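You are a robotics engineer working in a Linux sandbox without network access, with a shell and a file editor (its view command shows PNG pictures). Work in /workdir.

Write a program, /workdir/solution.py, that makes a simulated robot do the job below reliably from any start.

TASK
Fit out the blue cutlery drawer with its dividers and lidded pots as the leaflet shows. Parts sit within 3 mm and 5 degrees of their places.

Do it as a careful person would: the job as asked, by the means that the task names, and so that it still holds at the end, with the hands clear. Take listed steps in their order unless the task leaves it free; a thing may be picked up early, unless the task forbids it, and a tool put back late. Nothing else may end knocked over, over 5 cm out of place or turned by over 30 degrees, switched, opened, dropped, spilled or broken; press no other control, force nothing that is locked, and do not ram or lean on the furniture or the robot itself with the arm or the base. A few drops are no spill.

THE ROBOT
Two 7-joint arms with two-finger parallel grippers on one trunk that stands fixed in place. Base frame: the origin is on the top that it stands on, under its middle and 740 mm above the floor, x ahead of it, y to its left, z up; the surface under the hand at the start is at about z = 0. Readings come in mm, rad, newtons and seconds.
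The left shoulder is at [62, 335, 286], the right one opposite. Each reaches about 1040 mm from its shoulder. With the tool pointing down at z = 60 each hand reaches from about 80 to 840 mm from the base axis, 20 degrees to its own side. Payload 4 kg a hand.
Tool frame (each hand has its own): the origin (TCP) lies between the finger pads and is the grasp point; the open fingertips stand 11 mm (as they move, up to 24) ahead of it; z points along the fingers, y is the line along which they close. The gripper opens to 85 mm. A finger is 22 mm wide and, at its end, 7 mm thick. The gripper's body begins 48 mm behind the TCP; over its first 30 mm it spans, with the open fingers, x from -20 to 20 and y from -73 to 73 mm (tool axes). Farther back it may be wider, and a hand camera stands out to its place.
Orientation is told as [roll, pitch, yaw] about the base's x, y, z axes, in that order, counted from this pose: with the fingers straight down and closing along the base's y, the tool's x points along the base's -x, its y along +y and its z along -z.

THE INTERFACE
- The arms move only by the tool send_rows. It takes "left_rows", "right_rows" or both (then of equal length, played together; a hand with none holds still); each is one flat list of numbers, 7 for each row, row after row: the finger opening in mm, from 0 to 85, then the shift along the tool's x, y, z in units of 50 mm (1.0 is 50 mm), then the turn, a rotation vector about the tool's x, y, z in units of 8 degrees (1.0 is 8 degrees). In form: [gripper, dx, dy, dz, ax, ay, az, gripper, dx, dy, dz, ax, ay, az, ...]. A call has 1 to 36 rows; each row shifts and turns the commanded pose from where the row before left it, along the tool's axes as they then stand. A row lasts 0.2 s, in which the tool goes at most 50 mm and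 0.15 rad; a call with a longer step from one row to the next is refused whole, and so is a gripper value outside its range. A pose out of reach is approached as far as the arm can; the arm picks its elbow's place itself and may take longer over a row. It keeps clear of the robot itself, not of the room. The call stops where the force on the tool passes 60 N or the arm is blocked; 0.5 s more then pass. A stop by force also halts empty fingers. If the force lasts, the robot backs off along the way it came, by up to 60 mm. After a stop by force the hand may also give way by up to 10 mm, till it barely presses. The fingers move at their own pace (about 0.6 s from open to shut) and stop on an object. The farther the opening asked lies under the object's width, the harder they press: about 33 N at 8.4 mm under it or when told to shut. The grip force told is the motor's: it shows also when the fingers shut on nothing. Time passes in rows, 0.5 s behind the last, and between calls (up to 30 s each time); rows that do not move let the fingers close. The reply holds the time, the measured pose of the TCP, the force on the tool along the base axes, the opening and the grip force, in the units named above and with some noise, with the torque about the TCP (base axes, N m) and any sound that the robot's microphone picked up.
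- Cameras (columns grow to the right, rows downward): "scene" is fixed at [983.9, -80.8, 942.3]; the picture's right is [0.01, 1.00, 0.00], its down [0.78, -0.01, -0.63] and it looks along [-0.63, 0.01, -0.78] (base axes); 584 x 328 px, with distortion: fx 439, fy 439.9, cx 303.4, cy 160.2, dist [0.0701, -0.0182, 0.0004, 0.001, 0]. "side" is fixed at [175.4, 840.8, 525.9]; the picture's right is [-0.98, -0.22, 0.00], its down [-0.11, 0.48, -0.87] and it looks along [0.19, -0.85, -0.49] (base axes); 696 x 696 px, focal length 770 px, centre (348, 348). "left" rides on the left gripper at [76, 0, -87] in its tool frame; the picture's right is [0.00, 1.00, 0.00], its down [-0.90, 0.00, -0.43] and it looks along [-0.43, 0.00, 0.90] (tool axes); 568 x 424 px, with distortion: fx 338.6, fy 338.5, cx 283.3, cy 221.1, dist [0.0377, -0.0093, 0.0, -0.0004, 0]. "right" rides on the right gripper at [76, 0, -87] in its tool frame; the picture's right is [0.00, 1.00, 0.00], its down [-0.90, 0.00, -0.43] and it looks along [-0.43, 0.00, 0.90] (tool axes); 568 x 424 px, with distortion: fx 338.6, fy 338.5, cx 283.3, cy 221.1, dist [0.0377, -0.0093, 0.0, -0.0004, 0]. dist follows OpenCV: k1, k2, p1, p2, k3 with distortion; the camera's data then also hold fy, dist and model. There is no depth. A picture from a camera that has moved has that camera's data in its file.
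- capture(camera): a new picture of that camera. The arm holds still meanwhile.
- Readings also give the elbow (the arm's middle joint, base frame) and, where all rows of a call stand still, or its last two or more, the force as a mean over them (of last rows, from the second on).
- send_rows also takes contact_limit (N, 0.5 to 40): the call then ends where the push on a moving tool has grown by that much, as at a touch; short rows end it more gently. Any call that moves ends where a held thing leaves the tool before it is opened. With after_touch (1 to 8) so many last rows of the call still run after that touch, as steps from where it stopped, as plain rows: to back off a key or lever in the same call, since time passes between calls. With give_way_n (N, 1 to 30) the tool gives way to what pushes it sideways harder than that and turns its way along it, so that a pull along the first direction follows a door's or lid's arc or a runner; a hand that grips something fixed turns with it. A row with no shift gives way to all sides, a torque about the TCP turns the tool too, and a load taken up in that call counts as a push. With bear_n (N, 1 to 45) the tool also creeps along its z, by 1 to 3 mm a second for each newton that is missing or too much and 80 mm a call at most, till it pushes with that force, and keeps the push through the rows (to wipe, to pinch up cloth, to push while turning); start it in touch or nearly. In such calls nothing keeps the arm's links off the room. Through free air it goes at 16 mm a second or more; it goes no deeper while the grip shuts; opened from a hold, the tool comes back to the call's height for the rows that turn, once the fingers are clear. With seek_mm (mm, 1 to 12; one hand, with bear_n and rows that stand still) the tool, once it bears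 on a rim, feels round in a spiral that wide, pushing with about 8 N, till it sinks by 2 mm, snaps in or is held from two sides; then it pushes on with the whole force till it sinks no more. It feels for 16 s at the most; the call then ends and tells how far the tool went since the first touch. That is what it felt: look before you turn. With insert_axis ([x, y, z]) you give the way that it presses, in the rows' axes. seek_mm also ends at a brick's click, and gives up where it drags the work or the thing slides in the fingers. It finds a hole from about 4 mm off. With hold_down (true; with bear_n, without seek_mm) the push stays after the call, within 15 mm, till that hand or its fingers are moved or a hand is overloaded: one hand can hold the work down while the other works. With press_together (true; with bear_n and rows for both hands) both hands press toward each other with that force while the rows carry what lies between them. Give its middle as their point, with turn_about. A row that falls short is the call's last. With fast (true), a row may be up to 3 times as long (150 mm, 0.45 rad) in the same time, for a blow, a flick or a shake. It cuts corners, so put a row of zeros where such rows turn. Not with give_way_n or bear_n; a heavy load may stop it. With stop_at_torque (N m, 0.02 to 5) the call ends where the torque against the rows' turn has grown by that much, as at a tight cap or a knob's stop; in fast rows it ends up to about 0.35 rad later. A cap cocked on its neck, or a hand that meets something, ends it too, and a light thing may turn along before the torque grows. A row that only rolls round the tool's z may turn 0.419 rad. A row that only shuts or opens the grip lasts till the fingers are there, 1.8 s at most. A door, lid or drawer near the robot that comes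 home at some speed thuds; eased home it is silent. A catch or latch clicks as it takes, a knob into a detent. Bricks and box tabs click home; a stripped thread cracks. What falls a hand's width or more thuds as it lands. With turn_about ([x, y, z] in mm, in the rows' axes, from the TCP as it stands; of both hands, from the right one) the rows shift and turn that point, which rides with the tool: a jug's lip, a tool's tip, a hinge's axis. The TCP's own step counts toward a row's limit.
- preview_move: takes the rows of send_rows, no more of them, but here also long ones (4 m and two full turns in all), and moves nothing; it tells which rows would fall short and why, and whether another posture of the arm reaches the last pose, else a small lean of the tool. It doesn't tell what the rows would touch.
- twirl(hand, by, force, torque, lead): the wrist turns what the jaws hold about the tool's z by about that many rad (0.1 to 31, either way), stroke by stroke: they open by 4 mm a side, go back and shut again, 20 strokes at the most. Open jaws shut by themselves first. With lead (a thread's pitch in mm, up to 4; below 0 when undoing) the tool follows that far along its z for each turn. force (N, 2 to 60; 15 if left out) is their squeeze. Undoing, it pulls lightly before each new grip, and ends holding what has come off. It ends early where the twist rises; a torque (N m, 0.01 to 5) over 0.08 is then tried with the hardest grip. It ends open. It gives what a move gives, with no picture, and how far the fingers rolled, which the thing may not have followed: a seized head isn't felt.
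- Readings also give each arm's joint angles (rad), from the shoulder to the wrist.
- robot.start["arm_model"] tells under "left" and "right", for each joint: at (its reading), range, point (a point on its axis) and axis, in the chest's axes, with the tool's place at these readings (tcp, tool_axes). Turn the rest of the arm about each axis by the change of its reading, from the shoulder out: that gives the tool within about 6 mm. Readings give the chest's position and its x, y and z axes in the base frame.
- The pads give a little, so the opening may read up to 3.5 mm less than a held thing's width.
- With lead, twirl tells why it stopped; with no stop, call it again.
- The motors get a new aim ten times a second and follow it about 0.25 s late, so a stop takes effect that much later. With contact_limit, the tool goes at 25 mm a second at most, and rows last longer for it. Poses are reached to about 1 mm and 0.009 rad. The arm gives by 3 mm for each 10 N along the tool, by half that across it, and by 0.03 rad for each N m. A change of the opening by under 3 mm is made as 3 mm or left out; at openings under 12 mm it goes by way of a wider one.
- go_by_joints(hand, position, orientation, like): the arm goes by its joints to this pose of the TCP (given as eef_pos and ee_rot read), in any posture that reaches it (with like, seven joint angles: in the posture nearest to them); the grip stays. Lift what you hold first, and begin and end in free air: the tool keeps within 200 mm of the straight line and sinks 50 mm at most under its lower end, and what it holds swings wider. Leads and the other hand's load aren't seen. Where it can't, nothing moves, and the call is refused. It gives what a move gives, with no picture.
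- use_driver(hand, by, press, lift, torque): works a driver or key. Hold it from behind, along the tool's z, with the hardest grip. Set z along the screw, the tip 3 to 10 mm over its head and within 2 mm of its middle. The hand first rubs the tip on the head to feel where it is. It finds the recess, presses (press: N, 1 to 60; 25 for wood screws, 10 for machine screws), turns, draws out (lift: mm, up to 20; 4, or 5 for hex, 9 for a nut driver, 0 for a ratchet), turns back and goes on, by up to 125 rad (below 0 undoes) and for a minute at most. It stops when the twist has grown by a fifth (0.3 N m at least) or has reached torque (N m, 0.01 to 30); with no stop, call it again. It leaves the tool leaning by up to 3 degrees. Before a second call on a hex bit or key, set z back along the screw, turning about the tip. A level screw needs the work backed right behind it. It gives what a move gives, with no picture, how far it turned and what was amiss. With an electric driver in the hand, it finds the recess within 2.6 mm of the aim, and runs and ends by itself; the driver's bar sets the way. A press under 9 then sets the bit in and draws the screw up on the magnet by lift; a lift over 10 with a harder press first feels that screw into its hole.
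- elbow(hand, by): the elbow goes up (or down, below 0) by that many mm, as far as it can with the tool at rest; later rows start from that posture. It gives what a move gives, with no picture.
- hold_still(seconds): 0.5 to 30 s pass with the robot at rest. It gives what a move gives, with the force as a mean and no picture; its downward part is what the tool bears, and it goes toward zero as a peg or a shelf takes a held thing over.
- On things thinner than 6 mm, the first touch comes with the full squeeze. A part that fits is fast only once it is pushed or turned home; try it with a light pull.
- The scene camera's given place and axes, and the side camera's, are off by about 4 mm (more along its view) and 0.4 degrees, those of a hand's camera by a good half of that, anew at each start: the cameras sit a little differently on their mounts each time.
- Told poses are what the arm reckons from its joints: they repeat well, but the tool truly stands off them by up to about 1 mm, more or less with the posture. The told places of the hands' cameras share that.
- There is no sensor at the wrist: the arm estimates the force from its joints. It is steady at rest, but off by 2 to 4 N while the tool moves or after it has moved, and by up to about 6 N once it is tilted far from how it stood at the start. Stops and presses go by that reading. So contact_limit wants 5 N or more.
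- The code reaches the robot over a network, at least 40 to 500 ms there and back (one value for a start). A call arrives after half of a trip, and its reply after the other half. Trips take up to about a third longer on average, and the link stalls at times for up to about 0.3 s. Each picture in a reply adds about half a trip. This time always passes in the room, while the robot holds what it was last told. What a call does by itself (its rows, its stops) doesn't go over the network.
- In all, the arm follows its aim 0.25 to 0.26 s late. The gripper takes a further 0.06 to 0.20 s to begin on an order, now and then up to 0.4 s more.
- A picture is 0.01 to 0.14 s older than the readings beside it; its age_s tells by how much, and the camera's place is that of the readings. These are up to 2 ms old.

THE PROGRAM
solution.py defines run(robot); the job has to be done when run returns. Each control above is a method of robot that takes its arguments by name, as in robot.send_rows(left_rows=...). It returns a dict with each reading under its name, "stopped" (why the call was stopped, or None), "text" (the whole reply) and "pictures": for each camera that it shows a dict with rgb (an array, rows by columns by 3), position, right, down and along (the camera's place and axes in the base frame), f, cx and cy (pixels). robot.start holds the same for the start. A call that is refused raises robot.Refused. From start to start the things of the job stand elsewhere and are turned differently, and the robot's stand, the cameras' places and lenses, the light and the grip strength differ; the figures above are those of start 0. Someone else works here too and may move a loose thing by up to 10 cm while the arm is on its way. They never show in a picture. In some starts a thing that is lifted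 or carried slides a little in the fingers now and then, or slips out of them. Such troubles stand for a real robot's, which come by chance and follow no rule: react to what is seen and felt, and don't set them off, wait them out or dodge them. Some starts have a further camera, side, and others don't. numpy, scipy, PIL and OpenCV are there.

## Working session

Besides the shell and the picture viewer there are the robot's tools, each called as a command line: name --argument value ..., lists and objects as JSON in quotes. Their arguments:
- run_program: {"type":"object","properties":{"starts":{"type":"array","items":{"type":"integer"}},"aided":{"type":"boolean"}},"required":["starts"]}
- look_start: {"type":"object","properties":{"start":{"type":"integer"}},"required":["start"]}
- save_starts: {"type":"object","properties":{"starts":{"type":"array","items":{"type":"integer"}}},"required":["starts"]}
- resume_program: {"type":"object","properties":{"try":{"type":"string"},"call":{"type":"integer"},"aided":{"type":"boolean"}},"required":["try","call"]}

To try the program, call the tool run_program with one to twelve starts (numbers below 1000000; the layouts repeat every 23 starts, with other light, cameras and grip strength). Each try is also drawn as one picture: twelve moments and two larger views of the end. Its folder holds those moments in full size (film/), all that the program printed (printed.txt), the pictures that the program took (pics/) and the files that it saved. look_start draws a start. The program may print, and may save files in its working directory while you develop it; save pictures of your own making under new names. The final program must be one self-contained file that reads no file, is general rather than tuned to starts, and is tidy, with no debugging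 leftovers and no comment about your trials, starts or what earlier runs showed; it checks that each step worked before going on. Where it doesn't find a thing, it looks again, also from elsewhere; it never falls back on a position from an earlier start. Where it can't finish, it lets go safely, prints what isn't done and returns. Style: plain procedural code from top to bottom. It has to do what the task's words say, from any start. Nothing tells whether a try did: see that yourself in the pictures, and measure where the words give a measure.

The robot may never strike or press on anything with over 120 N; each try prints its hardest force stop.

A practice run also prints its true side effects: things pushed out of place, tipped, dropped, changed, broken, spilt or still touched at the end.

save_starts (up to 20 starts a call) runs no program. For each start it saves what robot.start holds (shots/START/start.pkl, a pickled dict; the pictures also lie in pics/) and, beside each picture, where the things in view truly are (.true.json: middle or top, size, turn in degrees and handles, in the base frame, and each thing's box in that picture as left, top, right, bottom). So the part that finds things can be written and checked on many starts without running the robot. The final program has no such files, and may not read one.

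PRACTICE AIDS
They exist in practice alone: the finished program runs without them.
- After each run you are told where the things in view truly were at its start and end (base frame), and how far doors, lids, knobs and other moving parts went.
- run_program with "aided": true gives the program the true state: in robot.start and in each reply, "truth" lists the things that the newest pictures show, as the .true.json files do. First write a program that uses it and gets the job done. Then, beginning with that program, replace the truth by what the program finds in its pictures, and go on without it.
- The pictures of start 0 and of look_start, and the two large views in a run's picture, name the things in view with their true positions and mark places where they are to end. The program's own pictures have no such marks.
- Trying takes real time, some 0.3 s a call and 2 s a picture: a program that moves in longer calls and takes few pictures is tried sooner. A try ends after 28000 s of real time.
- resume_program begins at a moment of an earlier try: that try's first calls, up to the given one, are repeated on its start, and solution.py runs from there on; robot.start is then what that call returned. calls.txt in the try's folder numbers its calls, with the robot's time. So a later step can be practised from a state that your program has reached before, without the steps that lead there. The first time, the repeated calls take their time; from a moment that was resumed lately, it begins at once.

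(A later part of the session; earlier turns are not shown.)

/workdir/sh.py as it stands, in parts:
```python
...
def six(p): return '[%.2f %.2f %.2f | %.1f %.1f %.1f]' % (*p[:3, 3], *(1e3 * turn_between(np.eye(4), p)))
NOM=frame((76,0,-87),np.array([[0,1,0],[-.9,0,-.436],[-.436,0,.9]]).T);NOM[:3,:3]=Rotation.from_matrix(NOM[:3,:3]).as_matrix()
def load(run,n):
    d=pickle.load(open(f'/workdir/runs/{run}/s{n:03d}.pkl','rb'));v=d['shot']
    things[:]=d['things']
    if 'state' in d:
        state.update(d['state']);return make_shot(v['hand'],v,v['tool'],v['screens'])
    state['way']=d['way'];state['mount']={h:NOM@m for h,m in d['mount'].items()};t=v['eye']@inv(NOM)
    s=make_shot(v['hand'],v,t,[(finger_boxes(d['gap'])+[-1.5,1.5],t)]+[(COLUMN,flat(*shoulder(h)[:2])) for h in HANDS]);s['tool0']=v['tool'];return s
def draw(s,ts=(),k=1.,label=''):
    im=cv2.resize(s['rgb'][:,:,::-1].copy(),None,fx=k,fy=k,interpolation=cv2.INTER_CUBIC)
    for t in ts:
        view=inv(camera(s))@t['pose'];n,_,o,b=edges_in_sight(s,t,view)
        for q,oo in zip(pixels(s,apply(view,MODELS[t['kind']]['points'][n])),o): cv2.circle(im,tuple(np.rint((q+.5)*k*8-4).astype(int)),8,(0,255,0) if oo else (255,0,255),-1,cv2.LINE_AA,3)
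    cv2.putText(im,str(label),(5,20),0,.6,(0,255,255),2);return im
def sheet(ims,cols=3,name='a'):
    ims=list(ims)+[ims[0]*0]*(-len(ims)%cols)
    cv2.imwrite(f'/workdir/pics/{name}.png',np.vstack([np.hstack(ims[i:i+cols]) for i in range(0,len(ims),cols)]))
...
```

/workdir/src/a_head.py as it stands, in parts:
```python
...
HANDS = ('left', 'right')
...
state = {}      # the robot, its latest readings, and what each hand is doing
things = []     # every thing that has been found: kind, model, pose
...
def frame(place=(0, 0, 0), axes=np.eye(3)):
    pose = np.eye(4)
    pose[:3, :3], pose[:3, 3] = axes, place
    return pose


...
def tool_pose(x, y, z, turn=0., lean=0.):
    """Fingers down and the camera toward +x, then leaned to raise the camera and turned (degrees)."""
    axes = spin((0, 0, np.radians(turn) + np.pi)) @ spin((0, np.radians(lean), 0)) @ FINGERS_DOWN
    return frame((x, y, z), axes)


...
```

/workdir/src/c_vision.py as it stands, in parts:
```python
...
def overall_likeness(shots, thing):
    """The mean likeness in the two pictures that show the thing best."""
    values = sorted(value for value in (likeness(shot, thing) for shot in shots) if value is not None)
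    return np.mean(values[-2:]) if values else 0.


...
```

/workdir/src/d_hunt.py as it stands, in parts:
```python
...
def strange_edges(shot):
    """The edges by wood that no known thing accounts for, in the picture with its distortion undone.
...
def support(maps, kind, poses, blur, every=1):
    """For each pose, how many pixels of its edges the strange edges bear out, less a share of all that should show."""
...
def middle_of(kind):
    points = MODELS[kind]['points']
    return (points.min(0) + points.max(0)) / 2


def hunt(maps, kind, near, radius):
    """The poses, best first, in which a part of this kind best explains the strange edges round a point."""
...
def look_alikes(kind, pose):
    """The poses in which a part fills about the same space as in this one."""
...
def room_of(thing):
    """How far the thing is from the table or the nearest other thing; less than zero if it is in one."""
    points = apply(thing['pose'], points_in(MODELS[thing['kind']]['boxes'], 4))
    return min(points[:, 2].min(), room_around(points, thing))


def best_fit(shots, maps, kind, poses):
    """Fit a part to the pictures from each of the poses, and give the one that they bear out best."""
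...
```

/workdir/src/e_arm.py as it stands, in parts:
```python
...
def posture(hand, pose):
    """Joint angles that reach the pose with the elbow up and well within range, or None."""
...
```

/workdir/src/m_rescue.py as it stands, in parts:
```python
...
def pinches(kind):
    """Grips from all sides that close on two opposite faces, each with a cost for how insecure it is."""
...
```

```bash
cd /workdir; cat src/f_plan.py src/g_look.py src/k_hand.py
```

```text
# ------------------------------------------------------------------ choosing a grip

def upward(pose):
    """The way up that lies along the finger pads of a tool in this pose."""
    up = UP - pose[2, 1] * pose[:3, 1]
    return up / max(norm(up), 1e-6)


def grip_on(kind, turn, lean, higher):
    """The tool's pose in a part's frame, when it holds the part from above."""
    grip = tool_pose(0, 0, 0, turn, lean)
    along, slant = grip[:3, 2], np.radians(lean)
    middle = KINDS[kind]['tips'] + higher + 11 * abs(np.sin(slant)) + 7 * np.cos(slant)
    grip[:3, 3] = (0, 0, middle) - (tip_ahead(KINDS[kind]['width']) - 7) * along
    return grip


@functools.cache
def hand_points(*gaps):
    return np.vstack([points_in(finger_boxes(gap), 7) for gap in gaps] + [points_in(hand_boxes(0)[8:], 15)])


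def room_around(points, but):
    """The least distance from these points to the trunk, an arm's column or a known thing."""
    posts = [shoulder(hand) for hand in HANDS] + [state['chest'][:3, 3]]
    least = min(30, *(norm((points - post)[:, :2], axis=1).min() - 50 for post in posts))
    for thing in things:
        boxes, local = MODELS[thing['kind']]['boxes'], apply(inv(thing['pose']), points)
        if thing is not but and least > -10:
            least = away_from(boxes, local[inside(bounds(boxes) + [-abs(least), abs(least)], local)]).min(initial=least)
    return least


def clearance(pose, way, but):
    """How much room a hand has where it takes or leaves a part, and on its way there."""
    points = apply(pose, hand_points(way['opening'], way['width']))
    points = points[points[:, 2] < max(140, points[:, 2].min() + 1)]
    return min(points[:, 2].min() + 1.5, room_around(np.vstack([points + back * upward(pose) for back in (0, 15, 35)]), but))


def near_leaflet(pose):
    """How far the hand reaches into the space beyond the drawer's front, where the leaflet leans."""
    x, y, z = apply(inv(things[0]['pose']) @ pose, [(0, 0, 20), (105, 0, -70), (0, -75, -50), (0, 75, -50)]).T
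    return max(0, np.minimum(x - 190 - np.minimum(z, 280) / 1.4, 370 - np.abs(y)).max())


def within_reach(hand, pose, height=TRAVEL_HEIGHT):
    """Whether the arm can go straight up from the pose, clear of the trunk and the other arm."""
    line = np.linspace(shoulder(hand), wrist(pose), 25)[:, :2]
    other = shoulder(HANDS[hand == 'left'])[:2]
    return (norm(line - state['chest'][:2, 3], axis=1).min() > 85 and norm(line - other, axis=1).min() > 190
            and posture(hand, pose) is not None and posture(hand, aloft(pose, height)) is not None)


def awkwardness(hand, pose):
    """A cost for poses near the limits of the arm or near the leaflet, and for those that failed before."""
    low, high = wrist(pose) - shoulder(hand), wrist(aloft(pose)) - shoulder(hand)
    if norm(low) < 252 or norm(high) > 715:
        return np.inf
    roll = abs((heading(pose) - np.arctan2(low[1], low[0]) + np.pi) % (2 * np.pi) - np.pi)
    failures = sum(distance(pose, other) < 25 and norm(turn_between(pose, other)) < .3 for other in state['failed'])
    return .3 * max(0, 265 - norm(low)) + .2 * max(0, norm(high) - 670) + 1.5 * roll ** 2 + .2 * near_leaflet(pose) + 20 * failures


def choose_way(parts, place):
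    """The best way to take one of these standing parts to a place, or None."""
    kind, ways = parts[0]['kind'], []
    turns = np.arange(0, 360, {'lid': 22.5, 'pot': 90}.get(kind, 180))
    leans = range(-20, 21, 5) if 'divider' in kind else range(-36, 25, 4)
    heights = (0, 6, 12) if 'divider' in kind else (0,)
    for thing, hand, turn, lean, higher in itertools.product(parts, HANDS, turns, leans, heights):
        grip = grip_on(kind, turn, lean, higher)
        cost = abs(lean) + 2.5 * higher + awkwardness(hand, thing['pose'] @ grip) + distance(thing['pose'], place) / 100
        if cost < np.inf:
            ways += [dict(thing=thing, hand=hand, grip=grip, width=KINDS[kind]['width'], opening=KINDS[kind]['opening'],
                          goal=goal, cost=cost + awkwardness(hand, goal @ grip)) for goal in same_poses(thing, place)]
    best, best_cost = None, np.inf
    for way in sorted(ways, key=lambda way: way['cost']):
        start, end = way['thing']['pose'] @ way['grip'], way['goal'] @ way['grip']
        if way['cost'] >= best_cost:
            break
        if within_reach(way['hand'], start) and within_reach(way['hand'], end):
            room = clearance(start, way, way['thing'])
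            cost = way['cost'] + 2 * max(0, 12 - room)
            if room > 3 and cost < best_cost and clearance(end, way, way['thing']) > 1.5:
                best, best_cost = way, cost
    return best


# ------------------------------------------------------------------ looking round

def find_drawer():
    for view in ((340, -20, 380, 0, 15), (300, 60, 400, -20, 20), (340, -120, 380, -45, 10)):
        shot, found = look_from('left', tool_pose(*view)), []
        for pose, quarter in itertools.product(outline_spots([shot], 'drawer', (180, 520, -250, 200), 2), range(4)):
            drawer = dict(kind='drawer', pose=pose @ flat(0, 0, quarter * np.pi / 2), home=True)
            drawer['pose'] = fit([shot], drawer, (8, 8, 8, .01, .01, .05), capture=8)[0]
            found.append((likeness(shot, drawer) or 0, drawer))
        value, drawer = max(found, key=lambda pair: pair[0], default=(0, None))
        if value > .75:
            drawer['pose'] = flat(*drawer['pose'][:2, 3], heading(drawer['pose']))
            things.insert(0, drawer)
            return
    raise Trouble('the drawer is not in sight')


def calibrate(hand):
    """Look at the drawer from all round to learn how the hand's camera sits on its mount."""
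    drawer, side = things[0], np.sign(shoulder(hand)[1])
    x, y = drawer['pose'][:2, 3]
    views = [(0, 0, 300, -90, 0), (-60, -60, 220, -140, 10), (60, -60, 220, -45, 10), (60, 60, 220, 45, 10),
             (70, 70, 110, 90, 0), (-70, 70, 110, 0, 0), (-70, 70, 370, 0, 0)]
    shots = [look_from(hand, tool_pose(x + dx, y + dy * side, z, turn * side, lean)) for dx, dy, z, turn, lean in views]
    drawer['pose'], correction = fit(shots, drawer, (10, 10, 0, 0, 0, .03), capture=9,
                                     mount_spread=(3, 3, 5, .007, .007, .007))
    state['mount'][hand] = state['mount'][hand] @ correction
    if overall_likeness(shots, drawer) < .7:
        raise Trouble('the drawer could not be measured')


def survey(hand):
    """Look for the parts on this hand's side of the drawer."""
    if hand == 'left':
        shots = [look_from(hand, tool_pose(*view)) for view in ((340, 330, 330, 0, 12), (340, 300, 300, -90, 5))]
        search(shots, ['cross divider', 'long divider'], (150, 500, 150, 550))
    else:
        shots = [look_from(hand, tool_pose(*view)) for view in
                 ((200, -140, 380, 55, 0), (470, -330, 380, 0, 15), (420, -520, 380, 0, 15), (270, -470, 380, -35, 0))]
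        for kind in ('pot', 'short divider', 'lid'):
            search(shots, [kind], (-60, 680, -680, -150))
    for thing in list(things):
        if 'divider' in thing['kind'] and ('short' in thing['kind']) == (hand == 'right'):
            things.append(dict(kind='short stand' if hand == 'right' else 'long stand', pose=thing['pose'], home=False))


def views_of(point, reach, count):
    """Pictures of a point from so far off, and from directions as different as one hand can manage."""
    best, best_spread = None, -np.inf
    for hand in HANDS:
        ways = []
        for turn, lean in itertools.product(range(0, 360, 30), (-10, 2, 14, 26, 38)):
            pose = tool_pose(0, 0, 0, turn, lean)
            sight = pose[:3, :3] @ (-.23, 0, .97)
            pose[:3, 3] = point - reach * sight - pose[:3, :3] @ state['mount'][hand][:3, 3]
            pose = raised(pose, max(0, 150 - pose[2, 3]), -sight)
            cost = awkwardness(hand, pose) / 400
            if cost < np.inf and near_leaflet(pose) == 0 and within_reach(hand, pose):
                ways.append((pose, sight, cost))
        chosen, spread = [], 0
        while ways and len(chosen) < count:
            merits = [min([norm(sight - other) for _, other, _ in chosen], default=1) - cost for _, sight, cost in ways]
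            spread += max(merits)
            chosen.append(ways.pop(np.argmax(merits)))
        if spread > best_spread:
            best, best_spread = (hand, chosen), spread
    hand, chosen = best
    jaws(hand, 85)
    return [look_from(hand, pose) for pose, _, _ in sorted(chosen, key=lambda way: heading(way[0]) % (2 * np.pi))]


# ------------------------------------------------------------------ taking a part and putting it in
# A way tells which thing is held by which hand, with which grip (the tool's pose in the
# thing's frame), how wide the thing is there and how far the jaws open for it.

def confirm(thing, shot, spread, capture=3):
    thing['pose'] = fit([shot], thing, spread, thing['pose'] @ frame(middle_of(thing['kind'])), capture)[0]
    value = likeness(shot, thing)
    if value is not None and value < .35:
        raise Trouble('the %s is not where it was' % thing['kind'])


def see_drawer(shot, spread, capture):
    """Measure the drawer anew; what is in it goes with it."""
    drawer = things[0]
    change = fit([shot], drawer, spread, capture=capture)[0] @ inv(drawer['pose'])
    for thing in things:
        if thing['home']:
            thing['pose'] = change @ thing['pose']


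def holds(way):
    return abs(gap(way['hand']) - way['width']) < 4


def see_held(way, shot, longest_slide):
    """Measure how the part sits in the fingers, and how far it has slid down in them."""
    thing, pose = way['thing'], shot['tool']
    if not holds(way):
        raise Trouble('the %s has slipped out of the fingers' % thing['kind'])
    up, across = upward(pose), pose[:3, 1]
    pivot = frame(pose[:3, 3], np.array([np.cross(across, up), across, up]).T)
    along, turn = {'lid': (1, .04), 'pot': (1, .003)}.get(thing['kind'], (0, .003))
    as_taken, found = raised(pose @ way['held'], way['slid'], up), []
    for slide in np.arange(0, longest_slide + 1, 3):
        thing['pose'] = raised(as_taken, -slide, up)
        thing['pose'] = fit([shot], thing, (along, 1, 1.5 * (slide > 0), 0, 0, turn), pivot, capture=2)[0]
        slid = (as_taken - thing['pose'])[:3, 3] @ up
        if slide == 0 or slid > 2:
            found.append(((likeness(shot, thing) or 0) - .06 * (slide > 0), slid, thing['pose']))
    _, way['slid'], thing['pose'] = max(found, key=lambda entry: entry[0])
    way['held'] = inv(pose) @ thing['pose']


def close_on(way, back, spread):
    """From where the hand looks at the part, go in against the direction back and grip it."""
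    thing, hand = way['thing'], way['hand']
    confirm(thing, look(hand), spread)
    if glide(hand, raised(thing['pose'] @ way['grip'], 60, back), 10):
        raise Trouble('the hand was stopped on its way to the %s' % thing['kind'])
    settle(hand, raised(thing['pose'] @ way['grip'], 50, back))
    if glide(hand, thing['pose'] @ way['grip'], 3, contact_limit=10):
        state['failed'].append(thing['pose'] @ way['grip'])
        raise Trouble('the fingers met something on their way to the %s' % thing['kind'])
    confirm(thing, look(hand), np.minimum(spread, (1.5, 1.5, 1.5, .01, .01, .01)))
    glide(hand, thing['pose'] @ way['grip'])
    jaws(hand, 0)
    way.update(start=tool(hand), slid=0)
    state['ways'].append(way)
    if not holds(way):
        state['failed'].append(way['start'])
        raise Trouble('the fingers missed the %s' % thing['kind'])
    off = inv(tool(hand)) @ thing['pose'] @ way['grip']
    left_off = np.append(off[:3, 3], turn_between(np.eye(4), off)) * [1, 0, 1, 0, 1, 0]   # the jaws centre it
    way['held'] = nudge(left_off) @ inv(way['grip'])


def take(way, spread):
    thing, hand = way['thing'], way['hand']
    state['part'] = thing
    up = upward(thing['pose'] @ way['grip'])
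    travel(hand, raised(thing['pose'] @ way['grip'], 100, up))
    jaws(hand, way['opening'])
    close_on(way, up, spread)


def lift(way, height):
    if shift(way['hand'], height * upward(tool(way['hand'])), 10) or not holds(way):
        raise Trouble('the %s could not be lifted' % way['thing']['kind'])


def release(way, back):
    """Open the jaws and draw the hand back."""
    jaws(way['hand'], way['opening'] if holds(way) else state['opening'][way['hand']])
    state['ways'][:] = [other for other in state['ways'] if other is not way]
    if shift(way['hand'], back):
        raise Trouble('the hand was stopped as it drew back')


def lay_down(way, pose):
    """Lower what the hand holds onto the place that this pose of the tool gives it, and let go."""
    travel(way['hand'], raised(pose, 45))
    touched = shift(way['hand'], (0, 0, -58), 2, contact_limit=6) and holds(way)
    release(way, 110 * upward(pose))
    return touched


def press(thing, hand):
    """Press a part home with the fingertips, and tell whether its top then is where it should be."""
    opening, point = KINDS[thing['kind']]['press']
    jaws(hand, opening)
    axes = tool(hand)[:3, :3]
    lowest = axes @ (-np.clip(220 * axes[2, 0], -11, 11), 0, tip_ahead(opening))
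    goal = frame(apply(thing['pose'], point) - lowest, axes)
    glide(hand, raised(goal, 55))
    for limit in (10, 22):
        glide(hand, raised(goal, -10), 2, contact_limit=limit)
        too_high = tool(hand)[2, 3] - goal[2, 3]
        note('press', inv(goal) @ tool(hand))
        if too_high < 1.5:
            break
    glide(hand, raised(goal, 100))
    return -2.5 < too_high < 2


def put_in(way, step):
    """Take a standing part, carry it low to its place in the drawer and let it down there."""
    thing, hand, drawer = way['thing'], way['hand'], things[0]
    kind, place = thing['kind'], inv(drawer['pose']) @ way['goal']
    depth, grip_depth = step['rim'] - place[2, 3], KINDS[kind]['press'][1][2] - KINDS[kind]['tips']

    def over(height):
        return raised(drawer['pose'] @ place, height) @ inv(way['held'])

    def left_to_go():
        return tool(hand)[2, 3] - over(0)[2, 3]

    see_drawer(look_from(hand, raised(way['goal'] @ way['grip'], 150)), (3, 3, 0, 0, 0, .01), 4)
    take(way, ON_TABLE)
    see_held(way, look(hand), 0)
    lift(way, CARRY_HEIGHT)
    carry(hand, over(CARRY_HEIGHT - place[2, 3]))
    see_held(way, look(hand), grip_depth)
    glide(hand, over(depth + 15), 5, contact_limit=8)
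    shot = look(hand)
    see_held(way, shot, grip_depth)
    see_drawer(shot, (.5, .5, 0, 0, 0, .001), 1.5)
    settle(hand, over(depth + 7))
    note('aim', inv(drawer['pose'] @ place) @ tool(hand) @ way['held'])
    if not shift(hand, (0, 0, -12), 1, contact_limit=5):
        shift(hand, (0, 0, -left_to_go() - way['slid'] - 4), 2, contact_limit=10)
    note('down', inv(drawer['pose'] @ place) @ tool(hand) @ way['held'])
    if holds(way) and left_to_go() > 2.5:
        send(hand, [[0] * 7] * 2, bear_n=15, seek_mm=3, insert_axis=(-UP @ tool(hand)[:3, :3]).tolist())
        note('sought', inv(drawer['pose'] @ place) @ tool(hand) @ way['held'])
    if holds(way) and left_to_go() > 30:
        raise Trouble('the %s does not go in' % kind)
    home = holds(way) and abs(left_to_go()) < 2 and way['slid'] < 1
    release(way, 110 * UP)
    thing['pose'] = drawer['pose'] @ place
    if not (home or press(thing, hand)):
        raise Trouble('the %s is not down in its place' % kind)
    thing['home'], shot = step, look(hand)
    see_drawer(shot, (1, 1, 0, 0, 0, .002), 2)
    confirm(thing, shot, (1, 1, 0, 0, 0, .015) if kind in ('pot', 'lid') else (.1, .1, 0, 0, 0, 0))
    note('final', inv(drawer['pose'] @ place) @ thing['pose'])
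    state['part'] = None
```

```bash
cd /workdir; cat src/m_rescue.py src/r_run.py src/z_dev.py; cat t16.py t9.py sh.py ed.py build.sh
```

```text
# ------------------------------------------------------------------ standing a fallen part up again

def loose_parts():
    return [thing for thing in things if 'width' in KINDS[thing['kind']] and not thing['home']]


def stands(thing):
    return thing['pose'][2, 2] > .998 and abs(thing['pose'][2, 3]) < 3


def centre_of(thing):
    return apply(thing['pose'], middle_of(thing['kind']))


def forget(thing, near):
    """Give up a part's place as unknown."""
    things[:] = [other for other in things if other is not thing]
    state['lost'].append((thing['kind'], near))


def check_others(shots, but):
    """Forget the loose parts and lids that the pictures show to be gone from their places."""
    for thing in [other for other in things if other['home'] and other['kind'] == 'lid'] + loose_parts():
        if thing is not but and sum(likeness(shot, thing) is not None for shot in shots) > 1:
            known = thing['pose']
            thing['pose'] = fit(shots, thing, (2, 2, 1, .01, .01, .03))[0]
            gone, thing['pose'] = overall_likeness(shots, thing) < .5, known
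            if gone:
                forget(thing, centre_of(thing))


def locate(kind, near):
    """Look for a part, first round the point where it was last, then over the whole table."""
    spots = [np.array([x, y, 25.]) for x in (200, 430) for y in (-540, -300, -50, 200, 430)]
    long = kind in ('cross divider', 'long divider')
    for spot in [near] + sorted(spots, key=lambda spot: norm(spot - near)):
        far = views_of(spot, 400, 4)
        maps = [strange_edges(shot) for shot in far]
        thing = best_fit(far, maps, kind, [twin for pose in hunt(maps, kind, spot, 240) for twin in look_alikes(kind, pose)])
        note('far %.2f' % (overall_likeness(far, thing) if thing else -1), thing and thing['pose'])
        if thing is None or overall_likeness(far, thing) < .45:
            continue
        close = views_of(centre_of(thing), 290 if long else 210, 4)
        maps = [strange_edges(shot) for shot in close]
        poses = [thing['pose']] + hunt(maps, kind, centre_of(thing), 160 if long else 70)
        thing = best_fit(close + far, maps, kind, [twin for pose in poses for twin in look_alikes(kind, pose)])
        note('close %.2f room %.1f' % (overall_likeness(close, thing), room_of(thing)), thing['pose'])
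        if overall_likeness(close, thing) > .55 and abs(room_of(thing)) < 7:
            if stands(thing):
                thing['pose'] = flat(*thing['pose'][:2, 3], heading(thing['pose']))
            things.append(thing)
            check_others(far, thing)
            return
    raise Stuck('a %s is nowhere in sight' % kind)


@functools.cache
def pinches(kind):
    """Grips from all sides that close on two opposite faces, each with a cost for how insecure it is."""
    solid, middle, ways = points_in(MODELS[kind]['boxes'], 2), middle_of(kind), []
    for k, side, angle in itertools.product(range(3), (1, -1), np.radians(range(0, 360, 15))):
        across = side * np.eye(3)[k]
        along = np.cos(angle) * np.eye(3)[k - 1] + np.sin(angle) * np.eye(3)[k - 2]
        axes = np.array([np.cross(across, along), across, along]).T
        local = (solid - middle) @ axes
        step = 20 if np.ptp(local[:, 0]) > 100 else 10
        for station in step * np.arange(-6, 7):
            strip = local[np.abs(local[:, 0] - station) < 11]
            for bite in (7, 10, 14, 20, 28) if len(strip) else ():
                tips = strip[:, 2].min() + bite
                between = strip[strip[:, 2] < tips]
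                faces = between[:, 1].min(), between[:, 1].max()
                cells = [{*map(tuple, between[np.abs(between[:, 1] - face) < .3][:, ::2] // 3)} for face in faces]
                touched, width = 3 * np.array(list(cells[0] & cells[1])), faces[1] - faces[0]
                if len(touched) < 9 or not 4 < width < 70:
                    continue
                tcp = np.array([station, np.mean(faces), tips - tip_ahead(width)])
                if away_from(np.delete(hand_boxes(width), (0, 1, 4, 5), 0), local[::23] - tcp).min() > 2:
                    cost = 100 / len(touched) + norm(touched.mean(0)) / 12 + 6 * abs(np.sin(2 * angle))
                    ways.append(dict(grip=frame(middle + axes @ tcp, axes), width=width, cost=cost))
    return sorted(ways, key=lambda way: way['cost'])


def ways_to_pick(thing):
    """The ways in which a hand can get at a part as it lies, best first."""
    ways = []
    for pinch in pinches(thing['kind']):
        pose = thing['pose'] @ pinch['grip']
        if pose[2, 2] < -.6 and abs(pose[2, 1]) < .75:
            ways += [dict(pinch, thing=thing, hand=hand, cost=pinch['cost'] + 25 * (1 + pose[2, 2]) + awkwardness(hand, pose))
                     for hand in HANDS]
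    found = []
    for way in sorted((way for way in ways if way['cost'] < np.inf), key=lambda way: way['cost']):
        pose = thing['pose'] @ way['grip']
        if len(found) >= 40:
            break
        for spare in (20, 12, 7):
            way = dict(way, opening=min(85, way['width'] + spare))
            room = clearance(pose, way, thing)
            if room > .7 and within_reach(way['hand'], pose):
                found.append(dict(way, cost=way['cost'] + 60 / spare + 2 * max(0, 4 - room)))
    return sorted(found, key=lambda way: way['cost'])


def can_stand(way, slant):
    """Whether the hand is clear of the table, and leans no more than so far, when the part is upright."""
    grip = way['grip']
    return grip[2, 2] < -np.cos(slant) and apply(grip, hand_points(way['opening'], way['width']))[:, 2].min() > 4


def free_spot(way, place):
    """A pose on the bare table where the hand can stand the part, to take it from there to its place."""
    thing, hand, spots = way['thing'], way['hand'], []
    for x, y, turn in itertools.product(range(-90, 121, 30), (225, -225, -265, -305, -345, -385, -425), range(0, 360, 30)):
        spot = things[0]['pose'] @ flat(x, y, np.radians(turn))
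        spots.append((awkwardness(hand, spot @ way['grip']) + distance(spot, place) / 100 + (turn % 90 > 0), spot))
    points, lying = points_in(MODELS[thing['kind']]['boxes'], 12), thing['pose']
    for cost, spot in sorted(spots, key=lambda pair: pair[0]):
        if (cost < np.inf and room_around(apply(spot, points), thing) > 25
                and within_reach(hand, spot @ way['grip'], TURNING_HEIGHT) and clearance(spot @ way['grip'], way, thing) > 5):
            thing['pose'] = spot
            onward, thing['pose'] = choose_way([thing], place), lying
            if onward:
                return spot
    return None


def meeting_place(giver, taker):
    """A pose in the air at which both hands can hold the part, each coming from its own side; or None."""
    a, b, side = giver['grip'][:3, 2], taker['grip'][:3, 2], np.sign(shoulder(giver['hand'])[1])
    apart = unit(a - b)
    onward = unit(a + b) if norm(a + b) > .1 else unit(np.cross(apart, giver['grip'][:3, 1]))
    between = (giver['grip'] + taker['grip'])[:3, 3] / 2
    points = points_in(MODELS[giver['thing']['kind']]['boxes'], 30)
    for tilt, x in itertools.product(np.radians((0, 25, -20, 50, 75, 100, -60)), (370, 420, 320)):
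        inward, ahead = np.array([0, -side, 0]), np.array([np.sin(tilt), 0, -np.cos(tilt)])
        axes = np.array([inward, ahead, np.cross(inward, ahead)]).T @ np.array([apart, onward, np.cross(apart, onward)])
        pose = frame((x, 0, TURNING_HEIGHT) - axes @ between, axes)
        if apply(pose, points)[:, 2].min() > 150 and all(
                posture(way['hand'], pose @ way['grip'] @ frame((0, 0, -back))) is not None
                for way in (giver, taker) for back in (0, 140)):
            return pose
    return None


def plan_rescue(thing, place):
    """How to stand a part on the table: the way to pick it up, the way in which the other hand
    takes it over (or None), the pose in which that happens, and the spot."""
    takers = [dict(pinch, thing=thing, opening=min(85, pinch['width'] + 22)) for pinch in pinches(thing['kind'])]
    takers = [way for way in takers if can_stand(way, .6)][:150]
    for giver in ways_to_pick(thing):
        spot = free_spot(giver, place) if can_stand(giver, .65) else None
        if spot is not None:
            return giver, None, None, spot
        points = apply(giver['grip'], hand_points(giver['opening'], giver['width']))
        for taker in takers:
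            taker['hand'] = HANDS[giver['hand'] == 'left']
            boxes = np.vstack([hand_boxes(taker['opening']), finger_boxes(taker['width'])])
            if giver['grip'][:3, 2] @ taker['grip'][:3, 2] < .3 and away_from(boxes, apply(inv(taker['grip']), points)).min() > 14:
                meeting = meeting_place(giver, taker)
                spot = None if meeting is None else free_spot(taker, place)
                if spot is not None:
                    return giver, taker, meeting, spot
    return None


def hand_over(giver, taker, meeting):
    thing, hand = giver['thing'], taker['hand']
    swing(giver['hand'], meeting @ inv(giver['held']))
    thing['pose'] = tool(giver['hand']) @ giver['held']
    pose = thing['pose'] @ taker['grip']
    state['parked'][hand] = False
    jaws(hand, taker['opening'])
    swing(hand, pose @ frame((0, 0, -130)))
    if shift(hand, 40 * pose[:3, 2]) or not holds(giver):
        raise Trouble('the %s was lost on its way to the other hand' % thing['kind'])
    close_on(taker, -pose[:3, 2], (2, 2, 2, .02, .02, .02))
    release(giver, -130 * tool(giver['hand'])[:3, 2])
    park(giver['hand'])


def stand_up(thing, place):
    """Pick a part up as it lies and stand it on the bare table; tell whether there was a way to."""
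    plan = plan_rescue(thing, place)
    if plan is None:
        return False
    way, taker, meeting, spot = plan
    take(way, (1.5, 1.5, 1.5, .015, .015, .015))
    lift(way, 60)
    rise(way['hand'], TURNING_HEIGHT)
    if taker:
        hand_over(way, taker, meeting)
        way = taker
    way['start'] = spot @ inv(way['held'])
    swing(way['hand'], aloft(way['start'], TURNING_HEIGHT))
    if not lay_down(way, way['start']):
        raise Trouble('the %s was not set down' % thing['kind'])
    thing['pose'] = spot
    confirm(thing, look(way['hand']), ON_TABLE, 7)
    state['part'] = None
    return True


# ------------------------------------------------------------------ the job

def recover():
    """After a mishap: put back what a hand still holds, and give up the part's place as unknown."""
    thing, near = state['part'], None
    for way in state['ways'][::-1]:
        hand = way['hand']
        near = tool(hand)[:3, 3]
        try:
            if way is state['ways'][0] and holds(way):
                lay_down(way, way['start'])
            else:
                release(way, -100 * tool(hand)[:3, 2] if len(state['ways']) > 1 else 100 * upward(tool(hand)))
        except Trouble:
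            shift(hand, (0, 0, 15 - tool(hand)[2, 3]), 3, contact_limit=8)
            jaws(hand, way['opening'])
        near = tool(hand)[:3, 3]
    state['ways'].clear()
    if thing is not None:
        forget(thing, np.append((thing['pose'][:3, 3] if near is None else near)[:2], 25))
        state['part'] = None


def place_for(step):
    """The pose that a step asks for; a lid's is drawn halfway to where its pot truly stands."""
    place = things[0]['pose'] @ step['place']
    for thing in things:
        if step['kind'] == 'lid' and thing['kind'] == 'pot' and distance(at_height(thing['pose'], place[2, 3]), place) < 5:
            place[:2, 3] = (place + thing['pose'])[:2, 3] / 2
    return place


def work_on(undone):
    """Do the next thing that brings a part to the place of the first of these steps."""
    def to_table(thing):
        return stand_up(thing, place_for(next(step for step in undone if step['kind'] == thing['kind'])))

    kind = undone[0]['kind']
    fallen = [thing for thing in loose_parts() if not stands(thing)]
    parts = [thing for thing in loose_parts() if thing['kind'] == kind]
    if state['lost']:
        locate(*state['lost'][0])
        state['lost'].pop(0)
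    elif not parts:
        locate(kind, apply(things[0]['pose'], (0, 330 if kind in ('cross divider', 'long divider') else -330, 25)))
    elif not fallen and (way := choose_way(parts, place_for(undone[0]))):
        put_in(way, undone[0])
    else:
        wanted = (fallen + parts)[0]
        nearest = sorted(loose_parts(), key=lambda thing: distance(thing['pose'], wanted['pose']))
        if not any(to_table(thing) for thing in nearest[:3] if distance(thing['pose'], wanted['pose']) < 130):
            raise Stuck('no hand can get at a %s' % wanted['kind'])


def run(robot):
    start = robot.start
    state.update(robot=robot, readings=start, arms=start['arm_model'], chest=frame(start['chest position']), mount={},
                 opening=dict.fromkeys(HANDS, 85), parked=dict.fromkeys(HANDS, False), ways=[], part=None, lost=[], failed=[])
    things.clear()
    for hand in HANDS:
        picture = start['pictures'][hand]
        axes = Rotation.from_matrix(np.array([picture['right'], picture['down'], picture['along']]).T).as_matrix()
        state['mount'][hand] = inv(tool(hand)) @ frame(picture['position'], axes)
    steps = [dict(kind=kind, place=flat(x, y, np.radians(turn), height), rim=rim)
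             for kind, places, height, rim in STEPS for x, y, turn in places]
    find_drawer()
    for hand in HANDS:
        calibrate(hand)
        survey(hand)
    for _ in range(40):
        undone = [step for step in steps if not any(thing['home'] is step for thing in things)]
        if not undone:
            break
        try:
            work_on(undone)
        except Trouble as trouble:
            print('Mishap:', trouble)
            recover()
    for hand in HANDS:
        park(hand)


# ---- development logging
import pickle, time, traceback
np.set_printoptions(precision=2, suppress=True, linewidth=200, legacy='1.25')
_log = open('log.txt', 'w')
_n = [0]
def log(*a): print(*a, file=_log, flush=True)
def six(p): return '[%.2f %.2f %.2f | %.1f %.1f %.1f]' % (*p[:3, 3], *(1e3 * turn_between(np.eye(4), p)))
def note(name, p=None): log('  ##', name, six(p) if p is not None else '')
def _dump(name, **more):
    pickle.dump(dict(things=things, state={k: v for k, v in state.items() if k not in ('robot', 'readings')}, **more), open(name, 'wb'))
_call = call
def call(control, **a):
    _n[0] += 1
    h = a.get('hand') or ('left' if 'left_rows' in a else 'right')
    try: s = _call(control, **a)
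    except Exception as e:
        log(_n[0], control, 'EXC', repr(e)[:300]); raise
    r = state['readings']
    opt = {k: v for k, v in a.items() if k not in ('hand', 'left_rows', 'right_rows', 'position', 'orientation', 'like', 'insert_axis')}
    extra = [l for l in r['text'].split('\n') if not l.startswith(('left_', 'right_', 'clock', 'chest', 'left h', 'right h'))]
    log(_n[0], r['clock'], h[0], control[:4], len(a.get(h + '_rows', [])) // 7, opt or '', r[h + '_eef_pos'], r[h + '_ee_rot'], 'F', r[h + '_force'], r[h + '_finger_gap'], ('STOP ' + s[:150]) if s else '', ' / '.join(e for e in extra if 'seek_mm' in a or 'sound' in e.lower() or 'hear' in e.lower())[:400])
    return s
_look = look
def look(hand):
    _n[0] += 1
    s = _look(hand)
    log(_n[0], 'look', hand)
    _dump('s%03d.pkl' % _n[0], shot={k: v for k, v in s.items() if k not in ('image', 'warmth', 'yellow')})
    return s
_take = take
def take(way, spread):
    thing = way['thing']; g = thing['pose'] @ way['grip']
    log('==== take', thing['kind'], six(thing['pose']), way['hand'], 'tool', g[:3, 3], 'z', g[:3, 2], 'width %.0f' % way['width'], 'call', _n[0])
    return _take(way, spread)
_see_held = see_held
def see_held(way, shot, *a):
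    r = _see_held(way, shot, *a)
    note('held %.2f slid %.1f' % (likeness(shot, way['thing']) or -1, way['slid']), way['grip'] @ way['held']); return r
_see_drawer = see_drawer
def see_drawer(shot, *a):
    p = things[0]['pose']; r = _see_drawer(shot, *a)
    note('drawer %.2f' % (likeness(shot, things[0]) or -1), inv(p) @ things[0]['pose']); return r
_confirm = confirm
def confirm(thing, shot, *a):
    p = thing['pose']
    try: return _confirm(thing, shot, *a)
    finally: note('confirm %.2f' % (likeness(shot, thing) or -1), inv(p) @ thing['pose'])
_ti = Trouble.__init__
def _init(self, *a): log('!!!! TROUBLE', *a, 'call', _n[0]); _ti(self, *a)
Trouble.__init__ = _init
_locate = locate
def locate(kind, near):
    log('==== locate', kind, near, 'call', _n[0]); _dump('at%03d.pkl' % _n[0])
    return _locate(kind, near)
_plan = plan_rescue
def plan_rescue(thing, place):
    t0 = time.time(); _dump('at%03d.pkl' % _n[0]); r = _plan(thing, place)
    log('==== plan %.1fs' % (time.time() - t0), thing['kind'], 'call', _n[0], r and [w and (w['hand'], w['grip'][:3, 3], w['grip'][:3, 2], w['grip'][:3, 1], 'w %.0f o %.0f c %.1f' % (w['width'], w['opening'], w['cost'])) for w in r[:2]], r and r[2] is not None and six(r[2]), r and six(r[3]))
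    return r
_run = run
def run(robot):
    try: _run(robot)
    except Exception as e:
        log(traceback.format_exc()); print('CRASH', repr(e), _n[0])
from sh import *
CASES=[('013_start0',(391,394),'lid',(374,-152)),('013_start6',(197,200),'long divider',(358,354)),('013_start9',(198,201),'long divider',(360,252)),('013_start10',(97,100),'cross divider',(298,-24)),('013_start11',(228,231),'short divider',(346,-368)),('013_start2',(296,299),'pot',(472,-465))]
ims=[]
for run,ns,kind,near in CASES:
    shots=[load(run,n) for n in ns]
    c=[t for t in things if t['kind']==kind and not t['home']];lost=min(c,key=lambda t:distance(t['pose'],state['way']['goal'])*0+norm(t['pose'][:2,3]-near)) 
    first=load(run,73);st=[dict(kind='short stand' if 'short' in t['kind'] else 'long stand',pose=t['pose'],home=False) for t in things if 'divider' in t['kind']]
    load(run,79);st=[dict(kind='short stand' if 'short' in t['kind'] else 'long stand',pose=t['pose'],home=False) for t in things if 'divider' in t['kind']]
    shots=[load(run,n) for n in ns];c=[t for t in things if t['kind']==kind and not t['home']];lost=min(c,key=lambda t:norm(t['pose'][:2,3]-near))
    things[:]=[t for t in things if t is not lost]+st
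    t0=time.time();maps=[strange_edges(s) for s in shots];t1=time.time()
    P=hunt(maps,kind,np.array([*near,25.]),250);t2=time.time()
    m=0;th=best_fit(shots,maps,kind,[q for p in P for q in look_alikes(kind,p)]);t3=time.time()
    print(run,kind,'%.1f %.1f %.1fs'%(t1-t0,t2-t1,t3-t2),support(maps,kind,np.array(P),1.5).round(0),six(th['pose']@frame(middle_of(kind))),'up',th['pose'][:3,2],'merit %.1f like %.2f sunk %.1f'%(m,overall_likeness(shots,th),room_of(th)))
    things.append(th);t0=time.time();n=len(pinches(kind));t1=time.time();pl=[things[0]['pose']@flat(*p[0][:2],np.radians(p[0][2]),h) for k,p,h,_ in STEPS if k==kind][0];r=plan_rescue(th,pl)
    print('   plan',n,'%.1f %.1fs'%(t1-t0,time.time()-t1),r and [w and (w['hand'], w['grip'][:3, 3], w['grip'][:3, 2], w['grip'][:3, 1], 'w %.0f o %.0f c %.1f' % (w['width'], w['opening'], w['cost'])) for w in r[:2]], r and r[2] is not None and six(r[2]), r and six(r[3]))
    for s,mp in zip(shots,maps):
        im=draw(s,[th],1,run);im[mp['distances'].min(0)==0]=(0,0,255);ims.append(im)
sheet(ims,4)
from sh import *
from lay import layout
N={'beech pot':'pot','walnut lid':'lid'}
def world(st):
    L=layout(st);c=[t for t in L if 'drawer' in t['name']][0]['centre']
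    things[:]=[dict(kind='drawer',pose=flat(c[0]-25.5,c[1]),home=True)]
    for t in L:
        k=N.get(t['name'],t['name'])
        if k in KINDS:
            things.append(dict(kind=k,pose=flat(*t['centre'][:2],np.radians(t['yaw'])),home=False))
            if 'divider' in k: things.append(dict(kind='short stand' if 'short' in k else 'long stand',pose=things[-1]['pose'],home=False))
    state['mount']={h:NOM for h in HANDS}
steps=[dict(kind=kind,place=flat(x,y,np.radians(turn),height),rim=rim) for kind,places,height,rim in STEPS for x,y,turn in places]
if __name__=='__main__':
  for st in range(23):
    world(st);out=[];t0=time.time()
    print(st,[ (t['kind'][:2],t['pose'][:2,3].tolist()) for t in things if 0],end='')
    for s in steps:
        parts=[t for t in loose_parts() if t['kind']==s['kind']]
        if not parts: out.append('?');continue
        w=choose_way(parts,things[0]['pose']@s['place'])
        if not w: out.append('NONE');w=dict(thing=parts[0],goal=things[0]['pose']@s['place'])
        else: out.append('%s%s%.0f/%.0f/%.0f'%(s['kind'][:2],w['hand'][0].upper(),np.degrees(np.arctan2(w['grip'][:2,2]@[1,1]*0+norm(w['grip'][:2,2]),-w['grip'][2,2])),w['cost'],clearance(w['thing']['pose']@w['grip'],w,w['thing'])))
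        w['thing'].update(pose=w['goal'],home=s)
    print(' '.join(out),'%.1fs'%(time.time()-t0))
import sys,pickle,time,glob
exec(''.join(open(f).read() for f in sorted(glob.glob('/workdir/src/[a-y]_*.py'))))
def note(*a): pass
_s=pickle.load(open('/workdir/shots/5/start.pkl','rb'));state.update(arms=_s['arm_model'],chest=frame(_s['chest position']),failed=[],lost=[],ways=[])
np.set_printoptions(precision=2,suppress=True,linewidth=200,legacy='1.25')
def six(p): return '[%.2f %.2f %.2f | %.1f %.1f %.1f]' % (*p[:3, 3], *(1e3 * turn_between(np.eye(4), p)))
NOM=frame((76,0,-87),np.array([[0,1,0],[-.9,0,-.436],[-.436,0,.9]]).T);NOM[:3,:3]=Rotation.from_matrix(NOM[:3,:3]).as_matrix()
def load(run,n):
    d=pickle.load(open(f'/workdir/runs/{run}/s{n:03d}.pkl','rb'));v=d['shot']
    things[:]=d['things']
    if 'state' in d:
        state.update(d['state']);return make_shot(v['hand'],v,v['tool'],v['screens'])
    state['way']=d['way'];state['mount']={h:NOM@m for h,m in d['mount'].items()};t=v['eye']@inv(NOM)
    s=make_shot(v['hand'],v,t,[(finger_boxes(d['gap'])+[-1.5,1.5],t)]+[(COLUMN,flat(*shoulder(h)[:2])) for h in HANDS]);s['tool0']=v['tool'];return s
def draw(s,ts=(),k=1.,label=''):
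    im=cv2.resize(s['rgb'][:,:,::-1].copy(),None,fx=k,fy=k,interpolation=cv2.INTER_CUBIC)
    for t in ts:
        view=inv(camera(s))@t['pose'];n,_,o,b=edges_in_sight(s,t,view)
        for q,oo in zip(pixels(s,apply(view,MODELS[t['kind']]['points'][n])),o): cv2.circle(im,tuple(np.rint((q+.5)*k*8-4).astype(int)),8,(0,255,0) if oo else (255,0,255),-1,cv2.LINE_AA,3)
    cv2.putText(im,str(label),(5,20),0,.6,(0,255,255),2);return im
def sheet(ims,cols=3,name='a'):
    ims=list(ims)+[ims[0]*0]*(-len(ims)%cols)
    cv2.imwrite(f'/workdir/pics/{name}.png',np.vstack([np.hstack(ims[i:i+cols]) for i in range(0,len(ims),cols)]))
if __name__=='__main__':
    run=sys.argv[1];ov='-o' in sys.argv
    sheet([draw(load(run,int(n)),things if ov else (),1,n) for n in sys.argv[2:] if n[0]!='-'])
def sub(f,a,b,n=1):
    f='/workdir/src/'+f;s=open(f).read(); assert s.count(a)>=1,(f,a); open(f,'w').write(s.replace(a,b) if n==0 else s.replace(a,b,n))
#!/bin/bash
cd /workdir; cat src/[a-y]_*.py > solution.py; if [ "$1" != final ]; then cat src/z_dev.py >> solution.py; fi; python -m py_compile solution.py
```

```bash
cd /workdir; ps aux | grep -c "python t"; cat > t17.py <<'E'
from sh import *
for kind in ('cross divider','long divider','short divider','pot','lid'):
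    t0=time.time();P=pinches(kind);print(kind,len(P),'%.1fs'%(time.time()-t0),flush=True)
state['mount']={h:NOM for h in HANDS}
t0=time.time()
for k in range(50): posture('left',tool_pose(300+k,100,100,k,10))
print('posture',(time.time()-t0)/50)
E
timeout 200 python t17.py
```

```text
1
cross divider 3655 4.4s
long divider 3806 4.3s
short divider 3926 1.6s
pot 5344 5.5s
lid 2566 1.5s
posture 0.001242823600769043
```

```bash
cd /workdir; cat > t16.py <<'E'
from sh import *
CASES=[('013_start0',(391,394),'lid',(374,-152)),('013_start6',(197,200),'long divider',(358,354)),('013_start9',(198,201),'long divider',(360,252)),('013_start10',(97,100),'cross divider',(298,-24)),('013_start11',(228,231),'short divider',(346,-368)),('013_start2',(296,299),'pot',(472,-465))]
ims=[];out=[]
for run,ns,kind,near in CASES:
    load(run,79);st=[dict(kind='short stand' if 'short' in t['kind'] else 'long stand',pose=t['pose'],home=False) for t in things if 'divider' in t['kind']]
    shots=[load(run,n) for n in ns];c=[t for t in things if t['kind']==kind and not t['home']];lost=min(c,key=lambda t:norm(t['pose'][:2,3]-near))
    things[:]=[t for t in things if t is not lost]+st
    t0=time.time();maps=[strange_edges(s) for s in shots];t1=time.time()
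    P=hunt(maps,kind,np.array([*near,25.]),250);t2=time.time()
    m=0;th=best_fit(shots,maps,kind,[q for p in P for q in look_alikes(kind,p)]);t3=time.time()
    print(run,kind,'%.1f %.1f %.1fs'%(t1-t0,t2-t1,t3-t2),support(maps,kind,np.array(P),1.5).round(0),six(th['pose']@frame(middle_of(kind))),'up',th['pose'][:3,2],'merit %.1f like %.2f sunk %.1f'%(m,overall_likeness(shots,th),room_of(th)),flush=True)
    things.append(th);out.append((run,list(things)))
    for s,mp in zip(shots,maps):
        im=draw(s,[th],1,run);im[mp['distances'].min(0)==0]=(0,0,255);ims.append(im)
pickle.dump(out,open('cases.pkl','wb'))
sheet(ims,4)
E
timeout 300 python t16.py
```

```text
013_start0 lid 0.7 1.0 0.6s [124. 127. 120. 121. 120. 123.] [405.35 -147.74 33.02 | -2.7 2781.0 1422.1] up [ 0.02  0.81 -0.59] merit 0.0 like 0.58 sunk -1.5
013_start6 long divider 0.5 1.2 1.5s [236. 213. 242. 208. 219. 211.] [359.88 353.80 19.41 | -10.5 9.3 -3.7] up [0.01 0.01 1.  ] merit 0.0 like 0.93 sunk -4.4
013_start9 long divider 0.5 1.1 0.7s [287. 268. 247.] [350.86 289.55 15.52 | -1565.9 -125.1 122.2] up [-0.16  0.99  0.  ] merit 0.0 like 0.95 sunk -1.7
013_start10 cross divider 0.6 1.3 0.6s [301. 302. 260. 247.] [275.22 -30.04 40.50 | -995.2 -1395.5 1152.1] up [-0.99 -0.13 -0.02] merit 0.0 like 0.97 sunk 0.6
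013_start11 short divider 0.6 1.3 0.5s [159. 161. 159. 159. 159. 150.] [451.45 -346.80 4.58 | 991.5 1483.8 1570.2] up [0.91 0.42 0.03] merit 0.0 like 0.98 sunk -1.9
013_start2 pot 0.5 1.2 1.5s [144. 139. 136. 134. 130. 138.] [544.17 -444.86 30.68 | 1.8 -5.8 1721.8] up [-0. -0.  1.] merit 0.0 like 0.99 sunk -1.5
```

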